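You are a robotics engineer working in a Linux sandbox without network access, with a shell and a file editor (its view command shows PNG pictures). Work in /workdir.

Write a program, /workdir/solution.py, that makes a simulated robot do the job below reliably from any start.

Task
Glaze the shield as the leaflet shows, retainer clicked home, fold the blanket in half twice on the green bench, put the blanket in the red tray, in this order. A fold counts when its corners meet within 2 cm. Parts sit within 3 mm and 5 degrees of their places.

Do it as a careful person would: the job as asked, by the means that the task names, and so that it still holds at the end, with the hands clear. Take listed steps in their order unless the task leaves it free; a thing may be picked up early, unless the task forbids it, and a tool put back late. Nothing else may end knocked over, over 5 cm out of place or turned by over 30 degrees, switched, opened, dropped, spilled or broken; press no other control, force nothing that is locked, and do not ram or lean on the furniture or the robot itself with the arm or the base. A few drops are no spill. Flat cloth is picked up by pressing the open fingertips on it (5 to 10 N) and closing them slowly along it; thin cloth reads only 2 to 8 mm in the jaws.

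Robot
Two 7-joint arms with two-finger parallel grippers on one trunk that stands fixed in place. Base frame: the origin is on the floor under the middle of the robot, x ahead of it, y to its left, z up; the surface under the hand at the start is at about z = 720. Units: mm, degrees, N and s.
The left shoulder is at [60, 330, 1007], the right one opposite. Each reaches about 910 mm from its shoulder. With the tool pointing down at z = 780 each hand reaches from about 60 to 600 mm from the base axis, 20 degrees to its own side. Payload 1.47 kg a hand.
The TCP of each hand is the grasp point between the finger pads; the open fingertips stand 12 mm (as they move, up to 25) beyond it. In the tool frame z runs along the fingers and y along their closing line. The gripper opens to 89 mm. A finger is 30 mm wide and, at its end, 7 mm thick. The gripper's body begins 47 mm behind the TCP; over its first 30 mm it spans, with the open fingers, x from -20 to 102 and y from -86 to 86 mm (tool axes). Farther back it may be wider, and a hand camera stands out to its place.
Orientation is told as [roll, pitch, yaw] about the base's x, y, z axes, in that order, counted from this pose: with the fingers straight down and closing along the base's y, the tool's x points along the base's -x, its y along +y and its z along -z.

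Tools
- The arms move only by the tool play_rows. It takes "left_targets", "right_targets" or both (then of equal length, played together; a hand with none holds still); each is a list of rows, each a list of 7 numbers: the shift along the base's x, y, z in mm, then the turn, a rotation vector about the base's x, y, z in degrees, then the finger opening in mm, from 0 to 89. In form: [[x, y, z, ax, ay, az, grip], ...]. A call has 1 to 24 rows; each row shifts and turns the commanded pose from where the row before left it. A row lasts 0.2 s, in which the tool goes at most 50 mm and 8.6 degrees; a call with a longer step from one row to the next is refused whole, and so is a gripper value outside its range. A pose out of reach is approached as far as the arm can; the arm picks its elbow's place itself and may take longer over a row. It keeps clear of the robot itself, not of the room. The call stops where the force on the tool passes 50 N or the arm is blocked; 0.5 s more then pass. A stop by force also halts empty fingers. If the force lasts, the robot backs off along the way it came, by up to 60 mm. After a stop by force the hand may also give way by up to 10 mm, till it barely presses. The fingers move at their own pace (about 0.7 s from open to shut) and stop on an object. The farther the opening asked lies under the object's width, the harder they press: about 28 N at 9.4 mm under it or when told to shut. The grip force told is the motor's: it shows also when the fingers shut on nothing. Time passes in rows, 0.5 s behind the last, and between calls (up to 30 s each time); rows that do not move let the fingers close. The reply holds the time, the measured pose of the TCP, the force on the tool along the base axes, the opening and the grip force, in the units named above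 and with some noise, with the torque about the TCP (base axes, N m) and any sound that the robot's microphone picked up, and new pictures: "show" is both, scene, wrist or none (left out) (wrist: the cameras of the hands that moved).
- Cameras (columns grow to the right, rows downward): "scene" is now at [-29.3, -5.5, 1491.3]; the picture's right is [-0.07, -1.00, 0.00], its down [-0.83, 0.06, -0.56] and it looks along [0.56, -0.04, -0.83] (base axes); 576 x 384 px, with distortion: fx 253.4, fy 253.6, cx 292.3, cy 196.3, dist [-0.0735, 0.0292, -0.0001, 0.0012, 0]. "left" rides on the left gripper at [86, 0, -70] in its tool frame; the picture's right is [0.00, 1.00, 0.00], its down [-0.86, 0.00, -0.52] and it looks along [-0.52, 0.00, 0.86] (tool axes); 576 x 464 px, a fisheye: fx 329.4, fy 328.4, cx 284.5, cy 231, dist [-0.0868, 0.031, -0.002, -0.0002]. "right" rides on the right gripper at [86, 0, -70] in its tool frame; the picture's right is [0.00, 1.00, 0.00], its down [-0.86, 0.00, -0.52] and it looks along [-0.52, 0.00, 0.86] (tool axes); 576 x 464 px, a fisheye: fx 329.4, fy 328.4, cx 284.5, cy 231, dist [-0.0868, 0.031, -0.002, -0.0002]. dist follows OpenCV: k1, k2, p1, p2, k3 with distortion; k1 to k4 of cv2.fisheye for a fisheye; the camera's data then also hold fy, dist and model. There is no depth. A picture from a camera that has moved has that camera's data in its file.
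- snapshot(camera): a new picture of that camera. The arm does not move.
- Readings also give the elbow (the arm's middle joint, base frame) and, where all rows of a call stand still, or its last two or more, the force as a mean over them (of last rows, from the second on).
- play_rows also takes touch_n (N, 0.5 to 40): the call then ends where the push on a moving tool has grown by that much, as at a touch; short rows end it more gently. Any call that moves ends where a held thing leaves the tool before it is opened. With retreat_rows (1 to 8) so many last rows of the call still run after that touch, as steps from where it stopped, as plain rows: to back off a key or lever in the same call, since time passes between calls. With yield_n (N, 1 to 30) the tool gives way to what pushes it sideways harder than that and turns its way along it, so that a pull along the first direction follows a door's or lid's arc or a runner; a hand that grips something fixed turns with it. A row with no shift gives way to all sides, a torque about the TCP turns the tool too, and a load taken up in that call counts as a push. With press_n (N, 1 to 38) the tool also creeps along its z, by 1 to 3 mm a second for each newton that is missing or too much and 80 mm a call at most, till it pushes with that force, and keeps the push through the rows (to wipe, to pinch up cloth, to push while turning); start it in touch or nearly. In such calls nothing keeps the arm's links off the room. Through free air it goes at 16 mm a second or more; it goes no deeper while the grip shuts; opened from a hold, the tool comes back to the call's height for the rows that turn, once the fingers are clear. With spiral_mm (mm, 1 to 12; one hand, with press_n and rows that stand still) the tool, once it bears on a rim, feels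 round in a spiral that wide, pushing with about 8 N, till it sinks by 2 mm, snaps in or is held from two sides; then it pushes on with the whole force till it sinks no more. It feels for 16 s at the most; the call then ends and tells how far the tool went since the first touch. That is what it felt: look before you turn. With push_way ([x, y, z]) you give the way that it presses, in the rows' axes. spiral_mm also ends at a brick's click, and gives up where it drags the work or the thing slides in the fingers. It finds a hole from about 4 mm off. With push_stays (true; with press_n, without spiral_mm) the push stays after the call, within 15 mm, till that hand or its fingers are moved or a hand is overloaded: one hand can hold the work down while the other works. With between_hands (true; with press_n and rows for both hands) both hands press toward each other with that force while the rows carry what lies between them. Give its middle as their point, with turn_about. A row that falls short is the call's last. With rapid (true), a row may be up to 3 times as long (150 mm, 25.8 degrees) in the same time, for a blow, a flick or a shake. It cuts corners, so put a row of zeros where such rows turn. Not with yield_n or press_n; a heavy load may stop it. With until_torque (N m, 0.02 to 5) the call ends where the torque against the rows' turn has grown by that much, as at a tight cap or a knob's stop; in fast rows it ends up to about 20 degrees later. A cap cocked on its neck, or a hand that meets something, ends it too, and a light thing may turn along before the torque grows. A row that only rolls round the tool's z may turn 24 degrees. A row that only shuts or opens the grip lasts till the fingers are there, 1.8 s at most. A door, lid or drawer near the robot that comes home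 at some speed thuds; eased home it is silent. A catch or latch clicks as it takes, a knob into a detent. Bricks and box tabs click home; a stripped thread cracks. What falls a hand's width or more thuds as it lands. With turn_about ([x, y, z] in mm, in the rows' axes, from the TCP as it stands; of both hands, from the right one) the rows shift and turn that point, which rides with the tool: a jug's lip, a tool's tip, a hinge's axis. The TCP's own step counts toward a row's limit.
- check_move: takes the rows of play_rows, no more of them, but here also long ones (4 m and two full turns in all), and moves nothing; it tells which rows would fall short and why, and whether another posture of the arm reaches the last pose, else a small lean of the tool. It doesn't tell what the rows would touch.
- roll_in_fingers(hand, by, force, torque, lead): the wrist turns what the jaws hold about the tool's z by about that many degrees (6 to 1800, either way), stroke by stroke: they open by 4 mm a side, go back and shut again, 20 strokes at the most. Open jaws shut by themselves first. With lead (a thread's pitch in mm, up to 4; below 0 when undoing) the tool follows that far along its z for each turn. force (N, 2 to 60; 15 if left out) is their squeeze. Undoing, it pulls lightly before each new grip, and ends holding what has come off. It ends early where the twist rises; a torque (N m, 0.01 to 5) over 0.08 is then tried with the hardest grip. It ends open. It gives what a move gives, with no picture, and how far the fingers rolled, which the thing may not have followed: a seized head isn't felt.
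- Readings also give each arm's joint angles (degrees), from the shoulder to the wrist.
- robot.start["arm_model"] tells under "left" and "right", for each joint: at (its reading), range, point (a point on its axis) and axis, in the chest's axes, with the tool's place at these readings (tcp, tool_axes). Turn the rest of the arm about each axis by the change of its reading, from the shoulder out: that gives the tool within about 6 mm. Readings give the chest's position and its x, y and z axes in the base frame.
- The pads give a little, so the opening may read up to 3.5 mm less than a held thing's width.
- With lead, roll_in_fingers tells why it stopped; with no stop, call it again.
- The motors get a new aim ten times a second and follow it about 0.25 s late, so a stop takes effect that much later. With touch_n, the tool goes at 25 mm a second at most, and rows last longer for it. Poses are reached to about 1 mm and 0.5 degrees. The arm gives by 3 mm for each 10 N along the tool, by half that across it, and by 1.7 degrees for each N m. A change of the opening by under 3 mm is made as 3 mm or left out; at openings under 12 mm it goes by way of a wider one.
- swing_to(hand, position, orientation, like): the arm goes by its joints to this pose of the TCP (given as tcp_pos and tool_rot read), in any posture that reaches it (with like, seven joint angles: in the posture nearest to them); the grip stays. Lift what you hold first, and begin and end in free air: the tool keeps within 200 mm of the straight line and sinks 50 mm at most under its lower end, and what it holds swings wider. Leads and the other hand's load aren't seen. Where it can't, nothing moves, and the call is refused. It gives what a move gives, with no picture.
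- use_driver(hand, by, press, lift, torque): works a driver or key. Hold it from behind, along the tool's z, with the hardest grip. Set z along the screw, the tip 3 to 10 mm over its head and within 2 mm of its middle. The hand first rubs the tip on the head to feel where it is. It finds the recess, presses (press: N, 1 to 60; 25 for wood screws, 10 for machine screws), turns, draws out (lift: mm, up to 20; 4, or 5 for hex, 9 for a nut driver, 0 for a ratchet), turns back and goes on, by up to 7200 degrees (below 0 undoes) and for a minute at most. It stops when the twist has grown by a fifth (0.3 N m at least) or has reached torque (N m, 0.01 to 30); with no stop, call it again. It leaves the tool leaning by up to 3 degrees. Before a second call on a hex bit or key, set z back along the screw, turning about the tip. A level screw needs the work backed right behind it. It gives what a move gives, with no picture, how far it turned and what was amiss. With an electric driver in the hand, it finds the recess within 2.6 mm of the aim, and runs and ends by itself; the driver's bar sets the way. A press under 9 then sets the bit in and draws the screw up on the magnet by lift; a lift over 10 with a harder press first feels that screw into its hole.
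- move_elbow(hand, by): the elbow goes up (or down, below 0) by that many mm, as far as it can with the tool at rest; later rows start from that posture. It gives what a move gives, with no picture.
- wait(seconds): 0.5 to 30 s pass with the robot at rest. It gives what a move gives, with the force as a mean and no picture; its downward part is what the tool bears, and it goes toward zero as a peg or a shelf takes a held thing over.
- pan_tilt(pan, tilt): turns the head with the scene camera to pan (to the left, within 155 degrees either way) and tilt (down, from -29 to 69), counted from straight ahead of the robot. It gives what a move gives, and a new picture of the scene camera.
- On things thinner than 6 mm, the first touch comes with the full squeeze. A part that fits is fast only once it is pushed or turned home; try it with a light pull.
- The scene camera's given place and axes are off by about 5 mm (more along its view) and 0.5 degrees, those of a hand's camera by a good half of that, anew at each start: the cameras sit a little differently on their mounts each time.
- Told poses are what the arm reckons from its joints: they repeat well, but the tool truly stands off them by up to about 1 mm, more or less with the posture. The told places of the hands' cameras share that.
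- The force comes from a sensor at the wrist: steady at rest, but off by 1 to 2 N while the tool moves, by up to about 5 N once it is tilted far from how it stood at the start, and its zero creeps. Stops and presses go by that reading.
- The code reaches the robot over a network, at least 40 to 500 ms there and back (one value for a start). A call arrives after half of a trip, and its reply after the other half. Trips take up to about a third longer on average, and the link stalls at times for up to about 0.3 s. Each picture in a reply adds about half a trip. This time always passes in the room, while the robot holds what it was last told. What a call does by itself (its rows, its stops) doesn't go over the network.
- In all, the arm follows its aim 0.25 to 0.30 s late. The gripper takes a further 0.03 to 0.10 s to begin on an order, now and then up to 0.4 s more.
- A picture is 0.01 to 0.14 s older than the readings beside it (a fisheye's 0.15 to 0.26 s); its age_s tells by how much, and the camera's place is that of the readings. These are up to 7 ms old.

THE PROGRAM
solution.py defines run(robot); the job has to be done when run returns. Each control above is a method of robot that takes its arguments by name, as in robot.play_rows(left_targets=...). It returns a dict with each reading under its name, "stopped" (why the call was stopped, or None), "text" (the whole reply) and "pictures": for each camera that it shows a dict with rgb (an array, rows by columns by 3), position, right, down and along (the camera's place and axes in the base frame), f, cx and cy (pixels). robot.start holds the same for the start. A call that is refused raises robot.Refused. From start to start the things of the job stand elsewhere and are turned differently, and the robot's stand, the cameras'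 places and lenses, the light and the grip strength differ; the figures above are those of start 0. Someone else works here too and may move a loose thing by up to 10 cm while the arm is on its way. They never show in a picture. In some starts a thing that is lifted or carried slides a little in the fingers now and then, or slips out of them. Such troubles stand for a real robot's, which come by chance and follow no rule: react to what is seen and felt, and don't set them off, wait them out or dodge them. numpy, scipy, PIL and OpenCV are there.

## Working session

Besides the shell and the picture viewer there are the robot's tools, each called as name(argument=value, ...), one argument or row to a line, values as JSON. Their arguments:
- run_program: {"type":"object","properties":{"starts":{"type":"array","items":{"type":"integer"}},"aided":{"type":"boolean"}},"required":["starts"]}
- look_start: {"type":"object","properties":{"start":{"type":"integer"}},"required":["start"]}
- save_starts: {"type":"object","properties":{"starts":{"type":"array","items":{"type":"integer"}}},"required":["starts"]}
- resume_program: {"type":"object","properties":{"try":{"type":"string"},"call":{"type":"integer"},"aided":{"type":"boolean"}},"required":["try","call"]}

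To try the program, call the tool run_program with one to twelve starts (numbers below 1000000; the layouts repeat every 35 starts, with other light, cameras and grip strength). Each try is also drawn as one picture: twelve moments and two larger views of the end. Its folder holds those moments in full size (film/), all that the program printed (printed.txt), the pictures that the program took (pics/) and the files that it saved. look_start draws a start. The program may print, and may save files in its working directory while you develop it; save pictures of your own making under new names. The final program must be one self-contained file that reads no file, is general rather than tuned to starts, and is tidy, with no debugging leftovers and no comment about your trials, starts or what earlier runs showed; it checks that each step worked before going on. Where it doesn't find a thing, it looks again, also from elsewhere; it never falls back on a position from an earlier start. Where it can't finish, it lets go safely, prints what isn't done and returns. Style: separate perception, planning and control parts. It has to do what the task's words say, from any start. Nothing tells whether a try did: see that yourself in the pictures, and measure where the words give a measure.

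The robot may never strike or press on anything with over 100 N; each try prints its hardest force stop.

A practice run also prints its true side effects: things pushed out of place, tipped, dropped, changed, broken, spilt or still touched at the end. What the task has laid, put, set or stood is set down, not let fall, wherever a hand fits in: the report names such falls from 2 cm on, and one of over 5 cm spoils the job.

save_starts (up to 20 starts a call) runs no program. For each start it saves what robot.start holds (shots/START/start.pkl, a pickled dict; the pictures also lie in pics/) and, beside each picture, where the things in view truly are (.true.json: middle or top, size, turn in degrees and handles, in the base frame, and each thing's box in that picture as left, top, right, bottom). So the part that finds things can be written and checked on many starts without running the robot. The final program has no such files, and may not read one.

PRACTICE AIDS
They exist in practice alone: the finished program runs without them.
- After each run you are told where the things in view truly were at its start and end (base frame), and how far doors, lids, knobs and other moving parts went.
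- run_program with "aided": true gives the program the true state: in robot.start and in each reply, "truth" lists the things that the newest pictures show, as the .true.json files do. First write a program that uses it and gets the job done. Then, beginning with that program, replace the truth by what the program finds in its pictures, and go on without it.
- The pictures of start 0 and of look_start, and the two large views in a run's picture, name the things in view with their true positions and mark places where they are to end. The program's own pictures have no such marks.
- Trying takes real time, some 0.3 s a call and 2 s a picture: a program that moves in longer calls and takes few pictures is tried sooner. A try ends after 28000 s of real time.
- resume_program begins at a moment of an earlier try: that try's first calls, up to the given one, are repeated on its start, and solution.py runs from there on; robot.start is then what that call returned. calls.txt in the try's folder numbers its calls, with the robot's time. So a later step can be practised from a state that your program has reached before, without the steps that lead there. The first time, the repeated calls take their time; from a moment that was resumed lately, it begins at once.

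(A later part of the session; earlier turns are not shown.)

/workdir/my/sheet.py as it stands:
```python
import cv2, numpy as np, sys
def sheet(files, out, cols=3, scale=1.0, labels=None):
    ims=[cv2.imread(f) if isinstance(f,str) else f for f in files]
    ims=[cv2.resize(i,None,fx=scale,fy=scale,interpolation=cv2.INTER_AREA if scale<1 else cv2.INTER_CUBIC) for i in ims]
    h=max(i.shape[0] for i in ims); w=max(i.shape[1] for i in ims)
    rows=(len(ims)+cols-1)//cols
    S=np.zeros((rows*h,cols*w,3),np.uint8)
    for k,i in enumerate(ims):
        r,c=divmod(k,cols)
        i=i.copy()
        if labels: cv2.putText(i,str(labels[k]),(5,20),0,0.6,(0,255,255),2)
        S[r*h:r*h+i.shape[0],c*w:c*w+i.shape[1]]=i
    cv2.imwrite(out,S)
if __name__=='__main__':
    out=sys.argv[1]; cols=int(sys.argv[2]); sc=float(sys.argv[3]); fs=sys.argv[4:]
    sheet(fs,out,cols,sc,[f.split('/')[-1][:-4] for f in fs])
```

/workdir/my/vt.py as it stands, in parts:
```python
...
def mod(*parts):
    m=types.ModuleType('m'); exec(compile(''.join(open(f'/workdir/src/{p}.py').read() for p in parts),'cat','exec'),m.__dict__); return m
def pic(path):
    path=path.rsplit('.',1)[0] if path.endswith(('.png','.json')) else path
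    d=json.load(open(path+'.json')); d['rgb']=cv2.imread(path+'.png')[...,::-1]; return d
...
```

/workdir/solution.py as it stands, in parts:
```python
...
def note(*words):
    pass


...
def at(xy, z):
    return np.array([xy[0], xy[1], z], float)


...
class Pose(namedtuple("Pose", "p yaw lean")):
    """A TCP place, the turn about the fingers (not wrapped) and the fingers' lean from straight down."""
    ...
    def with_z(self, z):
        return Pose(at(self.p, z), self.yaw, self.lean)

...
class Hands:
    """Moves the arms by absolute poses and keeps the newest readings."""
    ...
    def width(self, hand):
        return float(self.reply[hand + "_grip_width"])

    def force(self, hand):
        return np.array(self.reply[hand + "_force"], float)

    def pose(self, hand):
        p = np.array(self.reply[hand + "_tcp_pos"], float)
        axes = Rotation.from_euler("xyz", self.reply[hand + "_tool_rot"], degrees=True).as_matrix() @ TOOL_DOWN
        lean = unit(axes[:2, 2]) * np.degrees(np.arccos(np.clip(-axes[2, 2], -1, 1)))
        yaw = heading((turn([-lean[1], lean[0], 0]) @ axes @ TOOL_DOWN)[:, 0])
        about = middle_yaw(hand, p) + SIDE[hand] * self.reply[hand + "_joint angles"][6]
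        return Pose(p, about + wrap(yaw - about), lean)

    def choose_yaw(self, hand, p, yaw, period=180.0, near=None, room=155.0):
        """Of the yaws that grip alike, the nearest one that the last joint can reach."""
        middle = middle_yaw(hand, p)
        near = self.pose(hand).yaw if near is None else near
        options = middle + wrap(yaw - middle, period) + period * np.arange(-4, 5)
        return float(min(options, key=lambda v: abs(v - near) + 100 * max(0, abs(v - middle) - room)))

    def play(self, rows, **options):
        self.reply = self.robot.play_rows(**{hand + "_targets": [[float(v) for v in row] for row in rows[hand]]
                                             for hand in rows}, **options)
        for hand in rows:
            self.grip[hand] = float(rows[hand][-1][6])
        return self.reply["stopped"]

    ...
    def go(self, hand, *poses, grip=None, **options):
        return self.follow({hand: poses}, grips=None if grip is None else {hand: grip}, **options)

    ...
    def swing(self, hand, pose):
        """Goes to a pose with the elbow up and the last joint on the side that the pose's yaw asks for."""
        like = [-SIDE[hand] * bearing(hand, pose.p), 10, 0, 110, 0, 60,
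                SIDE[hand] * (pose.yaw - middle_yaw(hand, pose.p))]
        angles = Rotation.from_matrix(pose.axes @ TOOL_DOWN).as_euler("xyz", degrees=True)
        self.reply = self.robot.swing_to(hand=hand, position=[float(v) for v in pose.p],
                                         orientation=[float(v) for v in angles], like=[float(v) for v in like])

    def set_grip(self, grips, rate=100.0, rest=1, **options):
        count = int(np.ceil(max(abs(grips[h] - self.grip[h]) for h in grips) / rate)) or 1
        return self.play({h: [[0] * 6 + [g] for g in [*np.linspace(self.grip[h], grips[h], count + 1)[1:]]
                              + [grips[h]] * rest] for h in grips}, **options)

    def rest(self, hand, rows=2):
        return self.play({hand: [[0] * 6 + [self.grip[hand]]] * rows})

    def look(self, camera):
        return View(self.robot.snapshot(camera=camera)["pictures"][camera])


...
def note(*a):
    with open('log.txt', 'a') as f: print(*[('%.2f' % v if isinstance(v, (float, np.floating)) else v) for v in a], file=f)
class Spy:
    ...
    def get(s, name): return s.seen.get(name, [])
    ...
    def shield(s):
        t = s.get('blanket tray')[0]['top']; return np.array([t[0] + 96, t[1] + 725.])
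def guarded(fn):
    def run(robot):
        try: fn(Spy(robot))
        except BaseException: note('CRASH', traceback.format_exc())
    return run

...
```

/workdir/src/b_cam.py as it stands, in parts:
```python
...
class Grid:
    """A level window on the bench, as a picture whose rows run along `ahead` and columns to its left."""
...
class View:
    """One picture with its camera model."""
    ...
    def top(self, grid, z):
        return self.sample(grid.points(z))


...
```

View /workdir/start0/pics/000_scene.png

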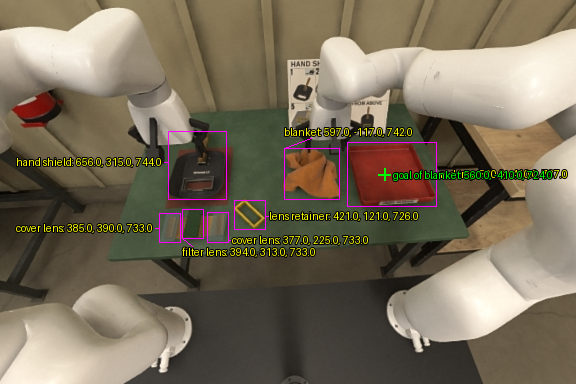

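```bash
cd /workdir
ls runs/003_start3 runs/003_start3/pics runs/004_start0 runs/004_start0/* | head -80; cat my/cam.py | head -50
```

```text
runs/004_start0/calls.txt
runs/004_start0/film.png
runs/004_start0/printed.txt
runs/004_start0/solution.py

runs/003_start3:
pics

runs/003_start3/pics:
000_left.json
000_left.png
000_right.json
000_right.png
000_scene.json
000_scene.png

runs/004_start0:
calls.txt
film
film.png
pics
printed.txt
solution.py

runs/004_start0/film:
00_0s.png
01_0s.png
02_3s.png
03_3s.png
04_11s.png
05_11s.png
06_17s.png
07_17s.png
08_20s.png
09_20s.png
10_21s.png
11_21s.png

runs/004_start0/pics:
000_left.json
000_left.png
000_right.json
000_right.png
000_scene.json
000_scene.png
001_left.json
001_left.png
001_right.json
001_right.png
001_scene.json
001_scene.png
002_left.json
002_left.png
002_right.json
002_right.png
003_left.json
003_left.png
003_right.json
003_right.png
004_left.json
004_left.png
004_right.json
004_right.png
006_left.json
006_left.png
006_right.json
006_right.png
007_left.json
007_left.png
007_right.json
007_right.png
009_left.json
009_left.png
009_right.json
009_right.png
009_scene.json
009_scene.png
import json, numpy as np, cv2
class Cam:
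    def __init__(s, d, rgb=None):
        s.p=np.array(d['position'],float)
        M=np.array([d['right'],d['down'],d['along']],float)
        u,_,vt=np.linalg.svd(M); s.M=u@vt
        s.f=np.array([d['f'],d.get('fy',d['f'])]); s.c=np.array([d['cx'],d['cy']]); s.k=np.array(d['dist'],float); s.fish=d.get('model')=='fisheye'
        s.rgb=d.get('rgb') if rgb is None else rgb
    def project(s,P):
        q=(np.asarray(P,float)-s.p)@s.M.T
        x,y,z=q[...,0],q[...,1],q[...,2]
        k=s.k
        if s.fish:
            r=np.hypot(x,y)+1e-9; t=np.arctan2(r,z); t2=t*t
            g=t*(1+t2*(k[0]+t2*(k[1]+t2*(k[2]+t2*k[3]))))/r
            return np.stack([x*g,y*g],-1)*s.f+s.c
        z=np.maximum(z,1e-3); x=x/z;y=y/z;r2=x*x+y*y
        g=1+r2*(k[0]+r2*(k[1]+r2*k[4]))
        return np.stack([x*g+2*k[2]*x*y+k[3]*(r2+2*x*x),y*g+k[2]*(r2+2*y*y)+2*k[3]*x*y],-1)*s.f+s.c
    def ray(s,uv):
        uv=np.asarray(uv,float); n=(uv-s.c)/s.f; k=s.k
        if s.fish:
            rd=np.linalg.norm(n,axis=-1)+1e-9; t=rd.copy()
            for _ in range(10):
                t2=t*t; t=rd/(1+t2*(k[0]+t2*(k[1]+t2*(k[2]+t2*k[3]))))
            d=np.concatenate([n*(np.sin(t)/rd)[...,None],np.cos(t)[...,None]],-1)
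        else:
            x,y=n[...,0].copy(),n[...,1].copy()
            for _ in range(15):
                r2=x*x+y*y; g=1+r2*(k[0]+r2*(k[1]+r2*k[4]))
                x,y=(n[...,0]-2*k[2]*x*y-k[3]*(r2+2*x*x))/g,(n[...,1]-k[2]*(r2+2*y*y)-2*k[3]*x*y)/g
            d=np.stack([x,y,np.ones_like(x)],-1); d/=np.linalg.norm(d,axis=-1,keepdims=True)
        return d@s.M
    def hit(s,uv,z):
        d=s.ray(uv); return s.p+d*((z-s.p[2])/d[...,2])[...,None]
    def ortho(s,cx,cy,z,hx,hy,res):
        # up = +x, left = +y
        xs=cx+hx-(np.arange(int(2*hx/res))+.5)*res; ys=cy+hy-(np.arange(int(2*hy/res))+.5)*res
        X,Y=np.meshgrid(xs,ys,indexing='ij')
        uv=s.project(np.stack([X,Y,np.full_like(X,z)],-1)).astype(np.float32)
        return cv2.remap(s.rgb,uv[...,0],uv[...,1],cv2.INTER_CUBIC)
def load(path):
    path=path[:-4] if path.endswith('.png') else path
    return Cam(json.load(open(path+'.json')),cv2.imread(path+'.png')[...,::-1].copy())
def grid(im,cx,cy,hx,hy,res,step=10):
    im=im.copy()
    for x in range(int(np.ceil((cx-hx)/step))*step,int(cx+hx),step):
        r=int((cx+hx-x)/res); cv2.line(im,(0,r),(8,r),(255,255,0),1); cv2.putText(im,str(x),(10,r+4),0,0.35,(255,255,0),1)
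        for y in range(int(np.ceil((cy-hy)/step))*step,int(cy+hy),step):
            c=int((cy+hy-y)/res); cv2.circle(im,(c,r),1,(255,255,0),-1)
```

```bash
cd /workdir && cat > src/gl0.py <<'E'

def experiment(robot):
    H = Hands(robot); S = robot.shield(); h = 'left'
    note('S', S)
    H.swing('right', Pose([400, -330, 1100], -90))
    H.swing(h, Pose([S[0] - 150, S[1] - 100, 1000], 180)); H.rest(h); H.look(h)
    P = S + [-98, 0]
    for yaw, z in ((270, 830), (180, 830), (90, 830), (90, 790)):
        H.go(h, Pose(at(P, z), yaw), rest=3, grip=89); H.look(h)
    covers = sorted(robot.get('cover lens'), key=lambda t: t['centre'][1])
    parts = [covers[0], robot.get('filter lens')[0], covers[1], robot.get('lens retainer')[0]]
    for k, t in enumerate(parts):
        c = np.array(t['centre']); yaw = H.choose_yaw(h, c, t['yaw'], near=180)
        H.go(h, H.pose(h).with_z(830), Pose(at(c, 822), yaw), rest=3, grip=70); H.look(h)
        z = 730.5 + 22.7 if k < 3 else 726 + 22.7
        H.go(h, Pose(at(c, z + 8), yaw), step=25, rest=1); H.go(h, Pose(at(c, z), yaw), step=4, rest=2)
        H.set_grip({h: 40}, rate=10); note('grip', t['name'], H.width(h), H.pose(h).p - at(c, 0))
        H.go(h, Pose(at(c, 822), yaw), step=25, rest=3); H.look(h)
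        H.go(h, Pose(at(P, 822), 90), rest=3); H.look(h)
        H.go(h, Pose(at(P, 772), 90), step=20, rest=3); H.look(h)
        st = H.go(h, Pose(at(P, 748), 90), step=2, touch_n=5); H.rest(h); H.look(h)
        note('down', st, H.pose(h).p - at(P, 0), H.force(h), [(u['name'], u['centre'], u['yaw'], u['tilt'], u['foot_top_z']) for u in robot.truth if 'lens' in u['name'] and abs(u['centre'][0] - P[0]) < 20])
        if H.pose(h).p[2] > 730.5 + 22.7 + [0, 2, 5, 9][k] + 2.5:
            H.play({h: [[0] * 6 + [40]] * 2}, press_n=10, spiral_mm=4); note('spiral', H.reply['text'][-300:], H.pose(h).p - at(P, 0))
        if k == 3:
            st = H.play({h: [[0] * 6 + [40]] * 15}, press_n=30); note('press', st, H.reply['text'][-300:], H.pose(h).p - at(P, 0), H.force(h))
        H.set_grip({h: 58}, rate=6); H.go(h, H.pose(h).with_z(790), step=20, rest=3); H.look(h)
        note('after', [(u['name'], u['centre'], u['yaw'], u['tilt'], u['foot_top_z']) for u in robot.truth if 'lens' in u['name'] and abs(u['centre'][0] - P[0]) < 20])
    H.go(h, H.pose(h).with_z(900))
run = guarded(experiment)
E
cat src/{a_head,b_cam,d_outline,c_ctl,dev,gl0}.py > solution.py && python3 -c "import ast;ast.parse(open('solution.py').read())"
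```

```text
(no output)
```

run_program(
  starts=[0,1,2,3,4,5],
  aided=true,
)

```text
start 0: the program ran to its end; ended at 204 s after 86 calls; force stops 0; side effects: none; picture: runs/008_start0/film.png
truly, at the start (base frame, mm): cover lens middle [377.0, 225.0, 733.0], turned -5.0 degrees; cover lens middle [385.0, 390.0, 733.0], turned 0.0 degrees; filter lens middle [394.0, 313.0, 733.0], turned -3.0 degrees; lens retainer middle [421.0, 121.0, 726.0], turned 42.0 degrees; blanket middle [597.0, -117.0, 742.0], its own corners [[621.0, -40.0, 721.0], [708.0, -153.0, 722.0], [467.0, -163.0, 721.0], [516.0, -3.0, 721.0]], 23% lying open; green bench top [645.0, -20.0, 720.0], turned -90.0 degrees; blanket tray top [560.0, -410.0, 724.0], turned -90.0 degrees; red tray middle [560.0, -410.0, 737.0], turned -90.0 degrees; hand shield middle [656.0, 315.0, 744.0], turned -90.0 degrees
truly, at the end (base frame, mm): cover lens middle [566.0, 337.0, 745.0], turned -91.0 degrees; filter lens middle [553.0, 316.0, 736.0], turned -91.0 degrees; lens retainer middle [560.0, 313.0, 752.0], turned -90.0 degrees; blanket middle [597.0, -117.0, 742.0], its own corners [[621.0, -40.0, 721.0], [708.0, -153.0, 722.0], [467.0, -163.0, 721.0], [516.0, -3.0, 721.0]], 23% lying open; green bench top [645.0, -20.0, 720.0], turned -90.0 degrees; blanket tray top [560.0, -410.0, 724.0], turned -90.0 degrees; hand shield middle [652.0, 315.0, 744.0], turned -91.0 degrees; red tray middle [560.0, -410.0, 737.0], turned -90.0 degrees

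start 1: the program ran to its end; ended at 192 s after 86 calls; force stops 0; side effects: none; picture: runs/008_start1/film.png
truly, at the start (base frame, mm): cover lens middle [433.0, 214.0, 733.0], turned 7.0 degrees; cover lens middle [437.0, 389.0, 733.0], turned -3.0 degrees; filter lens middle [435.0, 305.0, 733.0], turned 0.0 degrees; lens retainer middle [488.0, 111.0, 726.0], turned -4.0 degrees; blanket middle [554.0, -92.0, 741.0], its own corners [[569.0, -10.0, 721.0], [670.0, -113.0, 721.0], [469.0, -205.0, 721.0], [435.0, -8.0, 722.0]], 27% lying open; green bench top [695.0, -20.0, 720.0], turned -90.0 degrees; blanket tray top [610.0, -410.0, 724.0], turned -90.0 degrees; hand shield middle [706.0, 315.0, 744.0], turned -90.0 degrees
truly, at the end (base frame, mm): cover lens middle [605.0, 327.0, 734.0], turned -90.0 degrees; cover lens middle [616.0, 317.0, 748.0], turned -92.0 degrees; filter lens middle [619.0, 319.0, 745.0], turned -92.0 degrees; lens retainer middle [610.0, 318.0, 755.0], turned -90.0 degrees; blanket middle [554.0, -92.0, 741.0], its own corners [[569.0, -10.0, 721.0], [670.0, -113.0, 721.0], [469.0, -205.0, 721.0], [435.0, -8.0, 722.0]], 27% lying open; green bench top [695.0, -20.0, 720.0], turned -90.0 degrees; blanket tray top [610.0, -410.0, 724.0], turned -90.0 degrees; hand shield middle [705.0, 326.0, 744.0], turned -90.0 degrees; red tray middle [610.0, -410.0, 737.0], turned -90.0 degrees

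start 2: the program ran to its end; ended at 171 s after 86 calls; force stops 0; side effects: none; picture: runs/008_start2/film.png
truly, at the start (base frame, mm): cover lens middle [441.0, 328.0, 733.0], turned 0.0 degrees; cover lens middle [437.0, 484.0, 733.0], turned -4.0 degrees; filter lens middle [443.0, 403.0, 733.0], turned 4.0 degrees; lens retainer middle [491.0, 211.0, 726.0], turned 3.0 degrees; blanket middle [612.0, -17.0, 739.0], its own corners [[651.0, 53.0, 721.0], [747.0, -46.0, 721.0], [519.0, -109.0, 721.0], [543.0, 121.0, 722.0]], 33% lying open; green bench top [695.0, 80.0, 720.0], turned -90.0 degrees; blanket tray top [610.0, -310.0, 724.0], turned -90.0 degrees; hand shield middle [706.0, 415.0, 744.0], turned -90.0 degrees
truly, at the end (base frame, mm): cover lens middle [603.0, 413.0, 734.0], turned -90.0 degrees; cover lens middle [619.0, 416.0, 746.0], turned -91.0 degrees; filter lens middle [589.0, 420.0, 746.0], turned -79.0 degrees; lens retainer middle [579.0, 230.0, 726.0], turned 4.0 degrees; blanket middle [612.0, -17.0, 739.0], its own corners [[651.0, 53.0, 721.0], [747.0, -46.0, 721.0], [519.0, -109.0, 721.0], [543.0, 121.0, 722.0]], 33% lying open; green bench top [695.0, 80.0, 720.0], turned -90.0 degrees; blanket tray top [610.0, -310.0, 724.0], turned -90.0 degrees; hand shield middle [702.0, 413.0, 744.0], turned -90.0 degrees; red tray middle [610.0, -310.0, 737.0], turned -90.0 degrees

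start 3: the program ran to its end; ended at 168 s after 86 calls; force stops 0; side effects: none; picture: runs/008_start3/film.png
truly, at the start (base frame, mm): cover lens middle [397.0, 322.0, 733.0], turned 0.0 degrees; cover lens middle [378.0, 491.0, 733.0], turned -3.0 degrees; filter lens middle [385.0, 405.0, 733.0], turned 0.0 degrees; lens retainer middle [469.0, 208.0, 726.0], turned -16.0 degrees; blanket middle [582.0, -11.0, 739.0], its own corners [[601.0, 52.0, 721.0], [700.0, -44.0, 724.0], [485.0, -77.0, 721.0], [461.0, 114.0, 721.0]], 32% lying open; green bench top [645.0, 80.0, 720.0], turned -90.0 degrees; blanket tray top [560.0, -310.0, 724.0], turned -90.0 degrees; hand shield middle [656.0, 415.0, 744.0], turned -90.0 degrees; red tray middle [560.0, -310.0, 737.0], turned -90.0 degrees
truly, at the end (base frame, mm): cover lens middle [556.0, 418.0, 734.0], turned -91.0 degrees; cover lens middle [563.0, 417.0, 748.0], turned -90.0 degrees; filter lens middle [573.0, 421.0, 745.0], turned -89.0 degrees; lens retainer middle [559.0, 415.0, 755.0], turned -90.0 degrees; blanket middle [582.0, -11.0, 739.0], its own corners [[601.0, 52.0, 721.0], [700.0, -44.0, 724.0], [485.0, -77.0, 721.0], [461.0, 114.0, 721.0]], 32% lying open; green bench top [645.0, 80.0, 720.0], turned -90.0 degrees; blanket tray top [560.0, -310.0, 724.0], turned -90.0 degrees; hand shield middle [654.0, 416.0, 744.0], turned -91.0 degrees; red tray middle [560.0, -310.0, 737.0], turned -90.0 degrees

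start 4: the program ran to its end; ended at 168 s after 86 calls; force stops 0; side effects: none; picture: runs/008_start4/film.png
truly, at the start (base frame, mm): cover lens middle [387.0, 315.0, 733.0], turned 0.0 degrees; cover lens middle [385.0, 490.0, 733.0], turned 0.0 degrees; filter lens middle [380.0, 410.0, 733.0], turned 6.0 degrees; lens retainer middle [453.0, 227.0, 726.0], turned -166.0 degrees; blanket middle [548.0, -16.0, 741.0], its own corners [[566.0, 42.0, 721.0], [659.0, -49.0, 726.0], [458.0, -101.0, 721.0], [420.0, 114.0, 722.0]], 33% lying open; green bench top [645.0, 80.0, 720.0], turned -90.0 degrees; blanket tray top [560.0, -310.0, 724.0], turned -90.0 degrees; red tray middle [560.0, -310.0, 737.0], turned -90.0 degrees; hand shield middle [656.0, 415.0, 744.0], turned -90.0 degrees
truly, at the end (base frame, mm): cover lens middle [553.0, 419.0, 734.0], turned -91.0 degrees; cover lens middle [564.0, 418.0, 748.0], turned -91.0 degrees; filter lens middle [575.0, 423.0, 745.0], turned -90.0 degrees; lens retainer middle [560.0, 417.0, 755.0], turned 90.0 degrees; blanket middle [548.0, -16.0, 741.0], its own corners [[566.0, 42.0, 721.0], [659.0, -49.0, 726.0], [458.0, -101.0, 721.0], [420.0, 114.0, 722.0]], 33% lying open; green bench top [645.0, 80.0, 720.0], turned -90.0 degrees; blanket tray top [560.0, -310.0, 724.0], turned -90.0 degrees; hand shield middle [651.0, 418.0, 744.0], turned -91.0 degrees; red tray middle [560.0, -310.0, 737.0], turned -90.0 degrees

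start 5: the program ran to its end; ended at 177 s after 86 calls; force stops 0; side effects: none; picture: runs/008_start5/film.png
truly, at the start (base frame, mm): cover lens middle [389.0, 227.0, 733.0], turned 1.0 degrees; cover lens middle [379.0, 389.0, 733.0], turned 8.0 degrees; filter lens middle [390.0, 299.0, 733.0], turned -3.0 degrees; lens retainer middle [560.0, 156.0, 726.0], turned 0.0 degrees; blanket middle [512.0, -114.0, 742.0], its own corners [[534.0, -61.0, 721.0], [631.0, -139.0, 721.0], [427.0, -201.0, 721.0], [432.0, -4.0, 721.0]], 25% lying open; green bench top [645.0, -20.0, 720.0], turned -90.0 degrees; blanket tray top [560.0, -410.0, 724.0], turned -90.0 degrees; red tray middle [560.0, -410.0, 737.0], turned -90.0 degrees; hand shield middle [656.0, 315.0, 744.0], turned -90.0 degrees
truly, at the end (base frame, mm): cover lens middle [422.0, 242.0, 731.0], turned -5.0 degrees; cover lens middle [567.0, 324.0, 745.0], turned -88.0 degrees; filter lens middle [556.0, 320.0, 734.0], turned -91.0 degrees; lens retainer middle [559.0, 320.0, 752.0], turned -89.0 degrees; blanket middle [512.0, -114.0, 742.0], its own corners [[534.0, -61.0, 721.0], [631.0, -139.0, 721.0], [427.0, -201.0, 721.0], [432.0, -4.0, 721.0]], 25% lying open; green bench top [645.0, -20.0, 720.0], turned -90.0 degrees; blanket tray top [560.0, -410.0, 724.0], turned -90.0 degrees; hand shield middle [654.0, 318.0, 744.0], turned -91.0 degrees; red tray middle [560.0, -410.0, 737.0], turned -90.0 degrees
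```

```bash
cd /workdir; cut -c1-330 runs/008_start3/log.txt; grep -h -E "^(grip|down)" runs/008_start[05]/log.txt | cut -c1-200; ls runs/008_start3/v | grep png | tr '\n' ' '; python3 my/sheet.py my/a.png 3 1 $(ls runs/008_start3/v/*.png | head -9)
```

```text
S [656. 415.]
grip cover lens 50.00 [ -0.3  -0.5 753.8]
down stopped in row 6 (left hand): the force on the tool changed by as much as was asked; the commanded pose now lies on the row's line, as far along as the tool got [  0.2   0.4 765.7] [-0.2 -0.2  0.6] [('cover lens', [558.0, 415.0, 745.0], -90.0, 0, [744.0, 746.0])]
spiral  went since the first touch: [-3.1, -4.9, -9.4]
chest position: [0.1, -0.0, 1007.1]
chest axes: [[1.0, 0.0, 0.0], [0.0, 1.0, 0.0], [0.0, 0.0, 1.0]]
head pan, tilt: [6.4, 55.8]
stopped in row 2 (left hand): it sank and bears again, or is held from two sides; the commanded pose is now the measured one [ -3.1  -4.6 756. ]
after [('cover lens', [555.0, 410.0, 734.0], -89.0, 0, [733.0, 735.0])]
grip filter lens 50.00 [ -0.3   0.4 753.6]
down stopped in row 6 (left hand): the force on the tool changed by as much as was asked; the commanded pose now lies on the row's line, as far along as the tool got [  0.6   0.  765.9] [-0.3 -0.4  0.5] [('cover lens', [555.0, 410.0, 734.0], -89.0, 0, [733.0, 735.0]), ('filter lens', [558.0, 414.0, 746.0], -90.0, 1, [744.0, 748.
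spiral 9.8]
right_elbow: [-22.8, -331.9, 1292.9]
left joints allow a turn about the tool's z of: [110.0, -310.0]
the left tool went since the first touch: [4.3, 5.3, -0.4]
chest position: [-0.0, -0.0, 1007.1]
chest axes: [[1.0, 0.0, 0.0001], [0.0, 1.0, 0.0], [-0.0001, 0.0, 1.0]]
head pan, tilt: [6.4, 55.8] [  5.4   5.4 765.1]
after [('cover lens', [556.0, 418.0, 734.0], -91.0, 0, [733.0, 735.0]), ('filter lens', [563.0, 418.0, 742.0], -90.0, 12, [735.0, 749.0])]
grip cover lens 50.00 [  0.6   0.3 753.9]
down stopped in row 5 (left hand): the force on the tool changed by as much as was asked; the commanded pose now lies on the row's line, as far along as the tool got [  0.3  -0.4 770.4] [ 0.1 -0.3  1.1] [('cover lens', [556.0, 418.0, 734.0], -91.0, 0, [733.0, 735.0]), ('cover lens', [558.0, 415.0, 749.0], -90.0, 0, [748.0, 751.0
spiral ght_elbow: [-22.8, -331.9, 1292.9]
left joints allow a turn about the tool's z of: [110.0, -310.0]
the left tool went since the first touch: [0.8, 1.4, -0.2]
chest position: [-0.0, -0.1, 1007.1]
chest axes: [[1.0, 0.0, 0.0001], [0.0, 1.0, 0.0001], [-0.0001, -0.0001, 1.0]]
head pan, tilt: [6.4, 55.8] [  1.5   1.2 769.6]
after [('cover lens', [556.0, 418.0, 734.0], -91.0, 0, [733.0, 735.0]), ('cover lens', [559.0, 416.0, 748.0], -90.0, 0, [747.0, 749.0]), ('filter lens', [564.0, 420.0, 745.0], -90.0, 0, [744.0, 747.0])]
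grip lens retainer 50.00 [  0.    0.  749.3]
down stopped in row 3 (left hand): the force on the tool changed by as much as was asked; the commanded pose now lies on the row's line, as far along as the tool got [  0.1  -0.1 778.1] [0.  0.2 0.5] [('cover lens', [556.0, 418.0, 734.0], -91.0, 0, [733.0, 735.0]), ('cover lens', [560.0, 416.0, 748.0], -90.0, 0, [746.0, 749.0]),
spiral ht_elbow: [-22.8, -331.9, 1292.9]
left joints allow a turn about the tool's z of: [110.0, -310.0]
the left tool went since the first touch: [-0.6, 0.5, -0.1]
chest position: [-0.2, -0.1, 1007.1]
chest axes: [[1.0, 0.0, 0.0003], [0.0, 1.0, 0.0002], [-0.0003, -0.0002, 1.0]]
head pan, tilt: [6.4, 55.8] [ -0.1   0.4 777.7]
press None int angles: [1.0, -26.3, -0.9, 120.2, -0.2, 86.2, -89.8]
right_elbow: [-22.8, -331.9, 1292.9]
left joints allow a turn about the tool's z of: [110.0, -310.0]
chest position: [-0.6, -0.3, 1007.0]
chest axes: [[1.0, 0.0, 0.0008], [0.0, 1.0, 0.0005], [-0.0008, -0.0005, 1.0]]
head pan, tilt: [6.4, 55.8] [  2.5   1.1 772.2] [-8.9 -2.3 30.1]
after [('cover lens', [556.0, 418.0, 734.0], -91.0, 0, [733.0, 735.0]), ('cover lens', [563.0, 417.0, 748.0], -90.0, 0, [747.0, 749.0]), ('filter lens', [573.0, 421.0, 745.0], -89.0, 0, [744.0, 747.0]), ('lens retainer', [560.0, 415.0, 755.0], -90.0, 0, [749.0, 762.0])]
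grip cover lens 49.90 [ -0.1   0.4 753.3]
down stopped in row 5 (left hand): the force on the tool changed by as much as was asked; the commanded pose now lies on the row's line, as far along as the tool got [  0.7  -0.1 765.3] [-0.2  0.1 -0.
grip filter lens 49.90 [ -0.2  -0.3 753.1]
down stopped in row 6 (left hand): the force on the tool changed by as much as was asked; the commanded pose now lies on the row's line, as far along as the tool got [  0.5  -0.4 767.2] [-0.3  0.   0.
grip cover lens 49.90 [  0.4   0.5 753.1]
down stopped in row 4 (left hand): the force on the tool changed by as much as was asked; the commanded pose now lies on the row's line, as far along as the tool got [  0.1   0.3 769.3] [-0.3  0.1  0.
grip lens retainer 49.90 [  0.3  -0.3 748.5]
down stopped in row 3 (left hand): the force on the tool changed by as much as was asked; the commanded pose now lies on the row's line, as far along as the tool got [  0.8  -0.1 775.7] [-0.1  0.4  0.
grip cover lens 50.00 [  0.5  -0.4 754. ]
down stopped in row 11 (left hand): the force on the tool changed by as much as was asked; the commanded pose now lies on the row's line, as far along as the tool got [  0.2   0.  757.3] [0.1 0.1 0.2]
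grip filter lens 50.00 [  0.3  -0.1 753. ]
down stopped in row 5 (left hand): the force on the tool changed by as much as was asked; the commanded pose now lies on the row's line, as far along as the tool got [  0.2   0.  765. ] [-0.2  0.1  0.
grip cover lens 50.00 [  0.1  -0.2 753.9]
down stopped in row 5 (left hand): the force on the tool changed by as much as was asked; the commanded pose now lies on the row's line, as far along as the tool got [  0.5   0.7 766.3] [0.  0.1 0.4] 
grip lens retainer 50.00 [  0.2  -0.6 748.4]
down stopped in row 3 (left hand): the force on the tool changed by as much as was asked; the commanded pose now lies on the row's line, as far along as the tool got [ -0.3   0.  774.2] [-0.1  0.   0.
004_left.png 006_left.png 008_left.png 010_left.png 012_left.png 014_left.png 019_left.png 021_left.png 023_left.png 026_left.png 030_left.png 032_left.png 037_left.png 039_left.png 041_left.png 044_left.png 048_left.png 050_left.png 055_left.png 057_left.png 059_left.png 062_left.png 066_left.png 068_left.png 073_left.png 075_left.png 077_left.png 080_left.png 085_left.png 
```

View /workdir/my/a.png

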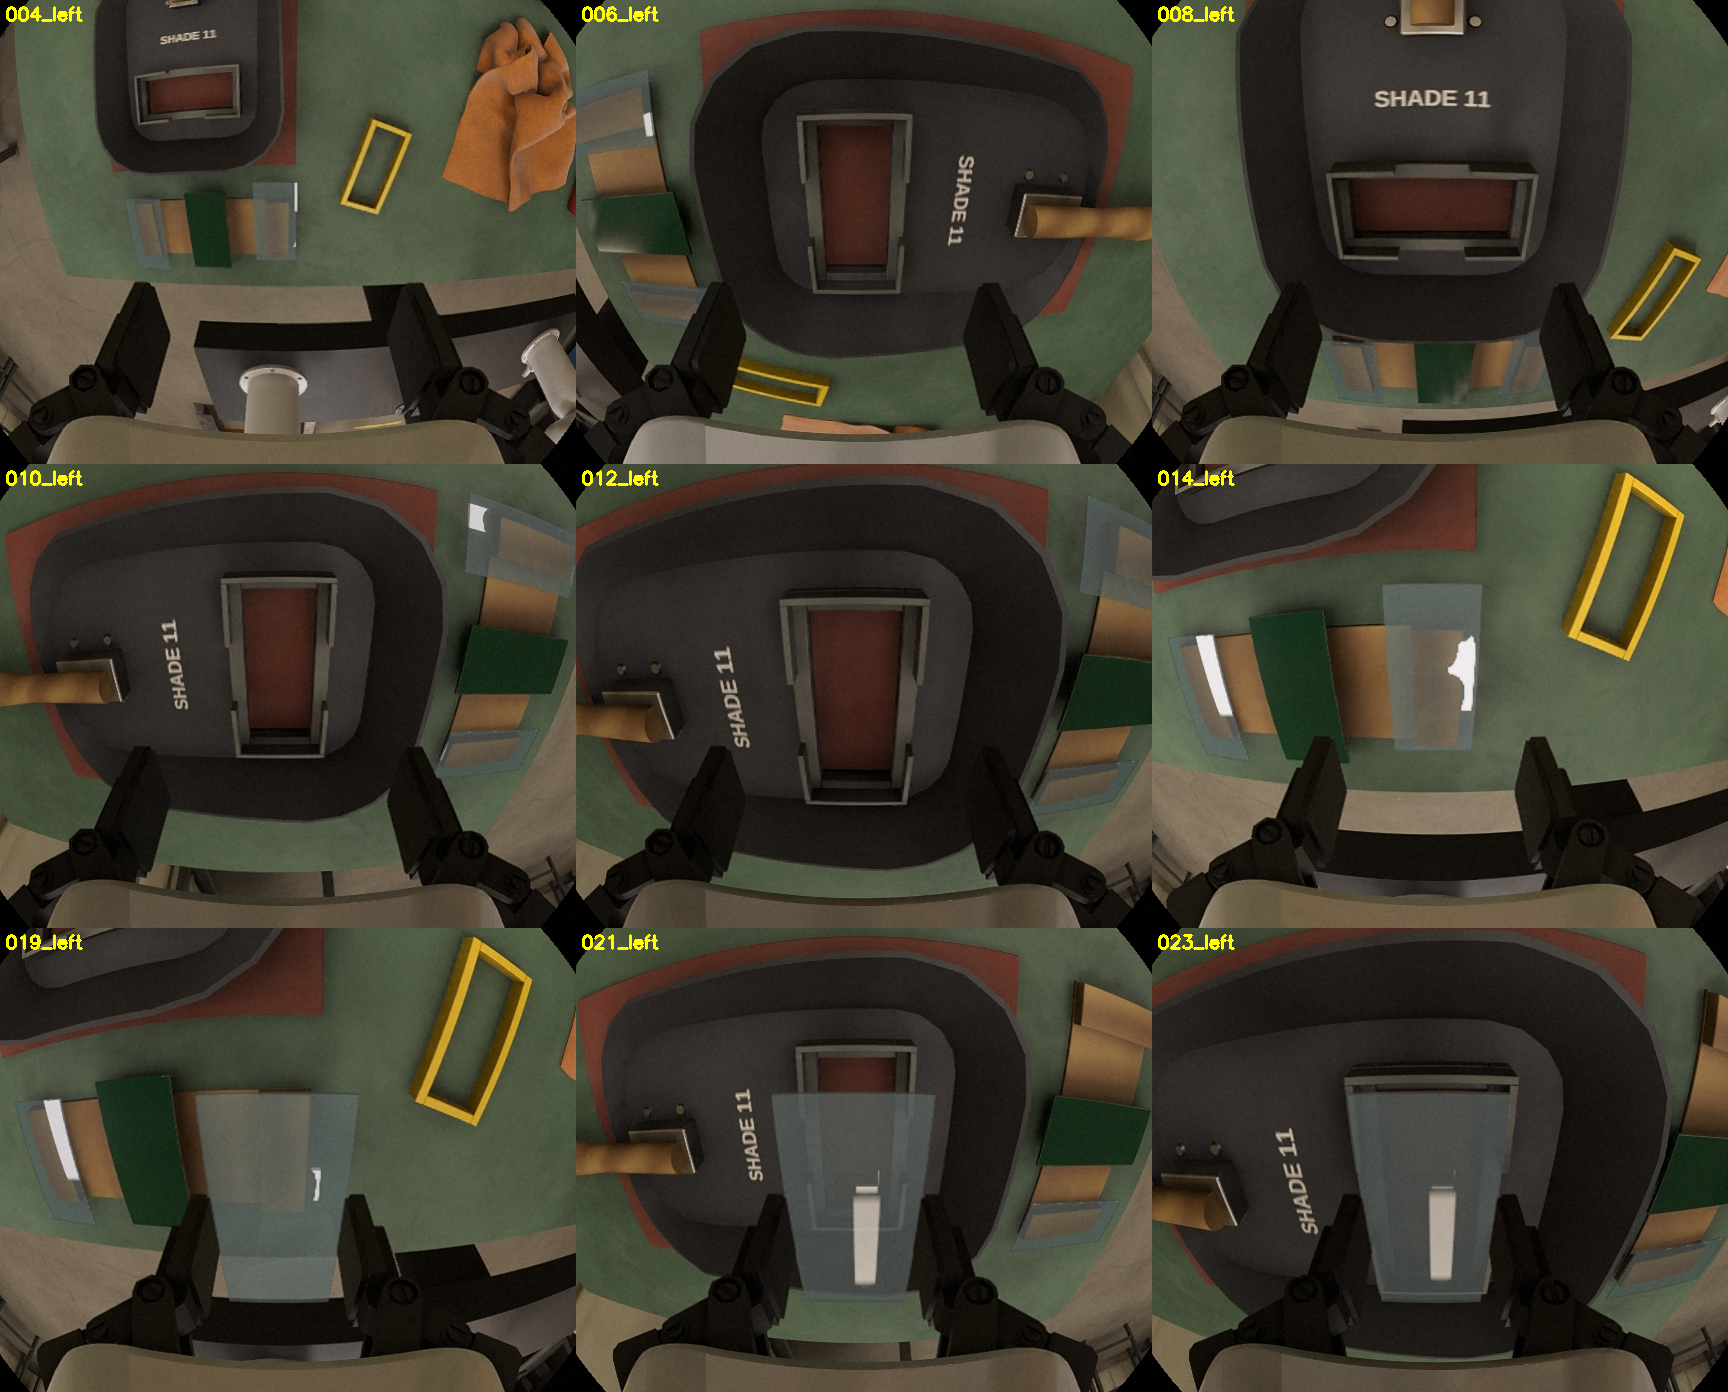

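```bash
cd /workdir && cat > my/t1.py <<'E'
from vt import *
m=mod('a_head','b_cam')
ims=[]
for f in ['006','008','010','012']:
    d=pic(f'/workdir/runs/008_start3/v/{f}_left'); v=m.View(d)
    g=m.Grid([558,415],(38,68),0.2)
    t=v.top(g,744); t=np.clip(t*2.0,0,255).astype(np.uint8)[::-1,::-1,::-1].copy()
    H,W=t.shape[:2]
    for a in (-25,25): cv2.line(t,(0,int(H/2+a/.2)),(30,int(H/2+a/.2)),(0,255,255),1)
    for a in (-54,54): cv2.line(t,(int(W/2+a/.2),0),(int(W/2+a/.2),30),(0,255,255),1)
    cv2.drawMarker(t,(W//2,H//2),(0,255,255))
    ims.append(t)
sheet(ims,'/workdir/my/a.png',2)
E
cd my && python3 t1.py
```

```text
(no output)
```

View /workdir/my/a.png

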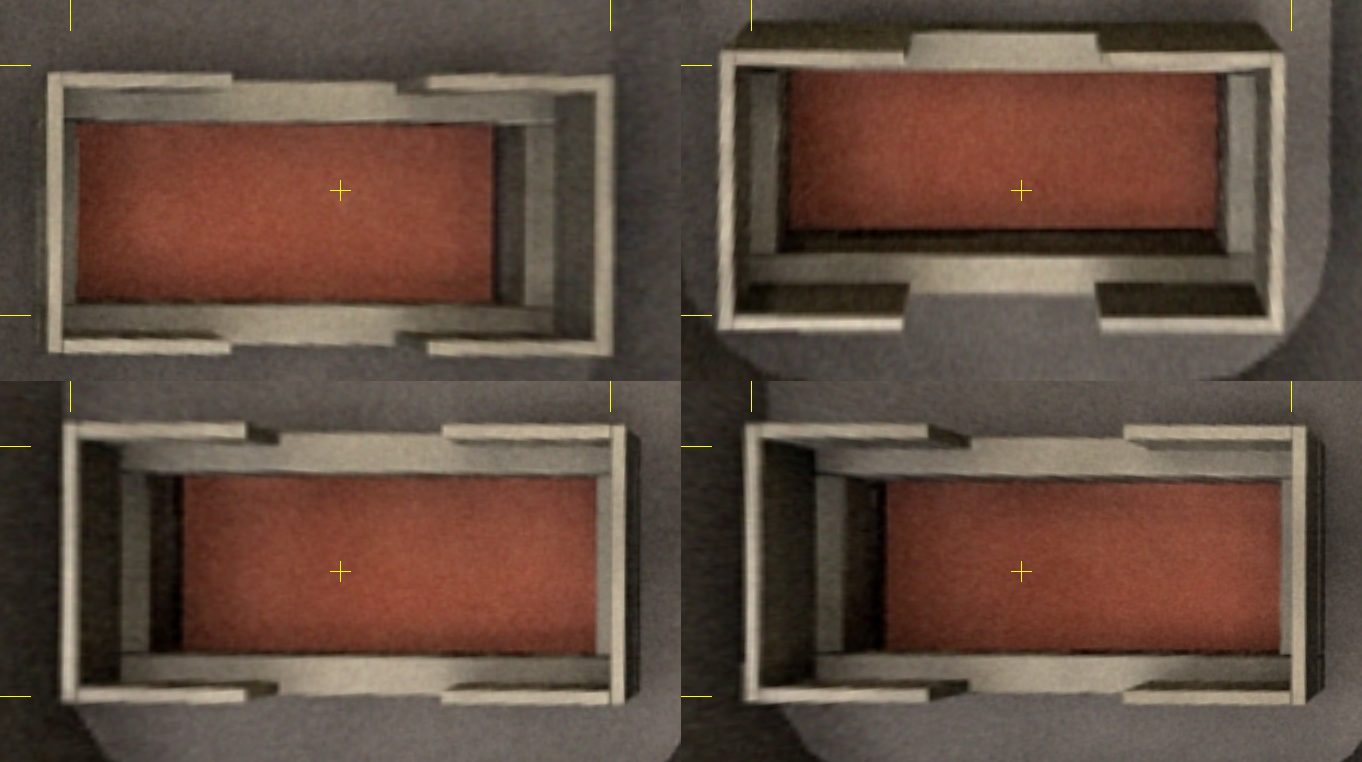

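```bash
cd /workdir && sed -n '/^#1[5-9] /,/^#24 /p' runs/008_start5/calls.log | cut -c1-260 | head -40; V=runs/008_start5/v; W=runs/008_start1/v; python3 my/sheet.py my/a.png 4 0.75 $V/004_left.png $V/014_left.png $V/019_left.png $V/032_left.png $V/037_left.png $V/039_left.png $V/068_left.png $V/073_left.png $V/075_left.png $W/030_left.png $W/048_left.png $W/085_left.png
```

```text
#15 play_rows {} t=27.8 w=52(+2)
    l n=4 p[388.7, 227.0, 760.6] r[0.3, -0.4, -179.1] F[0.0, 0.0, 0.0] w70.0/0.1 q[  5   3  12 155  -1  22  19]
#16 play_rows {} t=29.4 w=54(+2)
    l n=4 p[389.5, 226.6, 753.8] r[-0.2, 0.1, -178.7] F[0.1, 0.2, 0.0] w70.0/0.0 q[  6   5  11 155  -4  20  21]
#17 play_rows {} t=31.2 w=56(+2)
    l n=4 p[389.5, 226.6, 754.0] r[-0.2, 0.1, -178.7] F[0.1, 0.1, 0.5] w50.0/25.1 q[  6   5  11 155  -4  20  21]
#18 play_rows {} t=33.2 w=60(+4)
    l n=6 p[388.8, 226.8, 821.6] r[-0.2, 0.1, -179.1] F[0.2, 0.0, -0.3] w50.0/25.0 q[  6  -9  12 153   3  35  16]
#19 snapshot {'camera': 'left'} t=None w=62(+2)
    TEXT taken
#20 play_rows {} t=35.3 w=66(+3)
    l n=14 p[443.0, 255.4, 821.8] r[0.1, -0.1, 151.8] F[0.0, -0.1, 0.0] w39.4/0.0 q[  4   0   6 144   0  36 -17]
    STOP stopped in row 4 (left hand): the held thing left the tool; the commanded pose is now the measured one
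#21 snapshot {'camera': 'left'} t=None w=69(+3)
    TEXT taken
#22 play_rows {} t=38.7 w=72(+3)
    l n=11 p[557.5, 314.7, 772.6] r[0.1, -0.1, 90.2] F[0.0, 0.0, 0.1] w39.4/0.1 q[ -7  23   8 122  -6  35 -84]
#23 snapshot {'camera': 'left'} t=None w=76(+3)
    TEXT taken
#24 play_rows {'touch_n': 5} t=42.2 w=81(+6)
```

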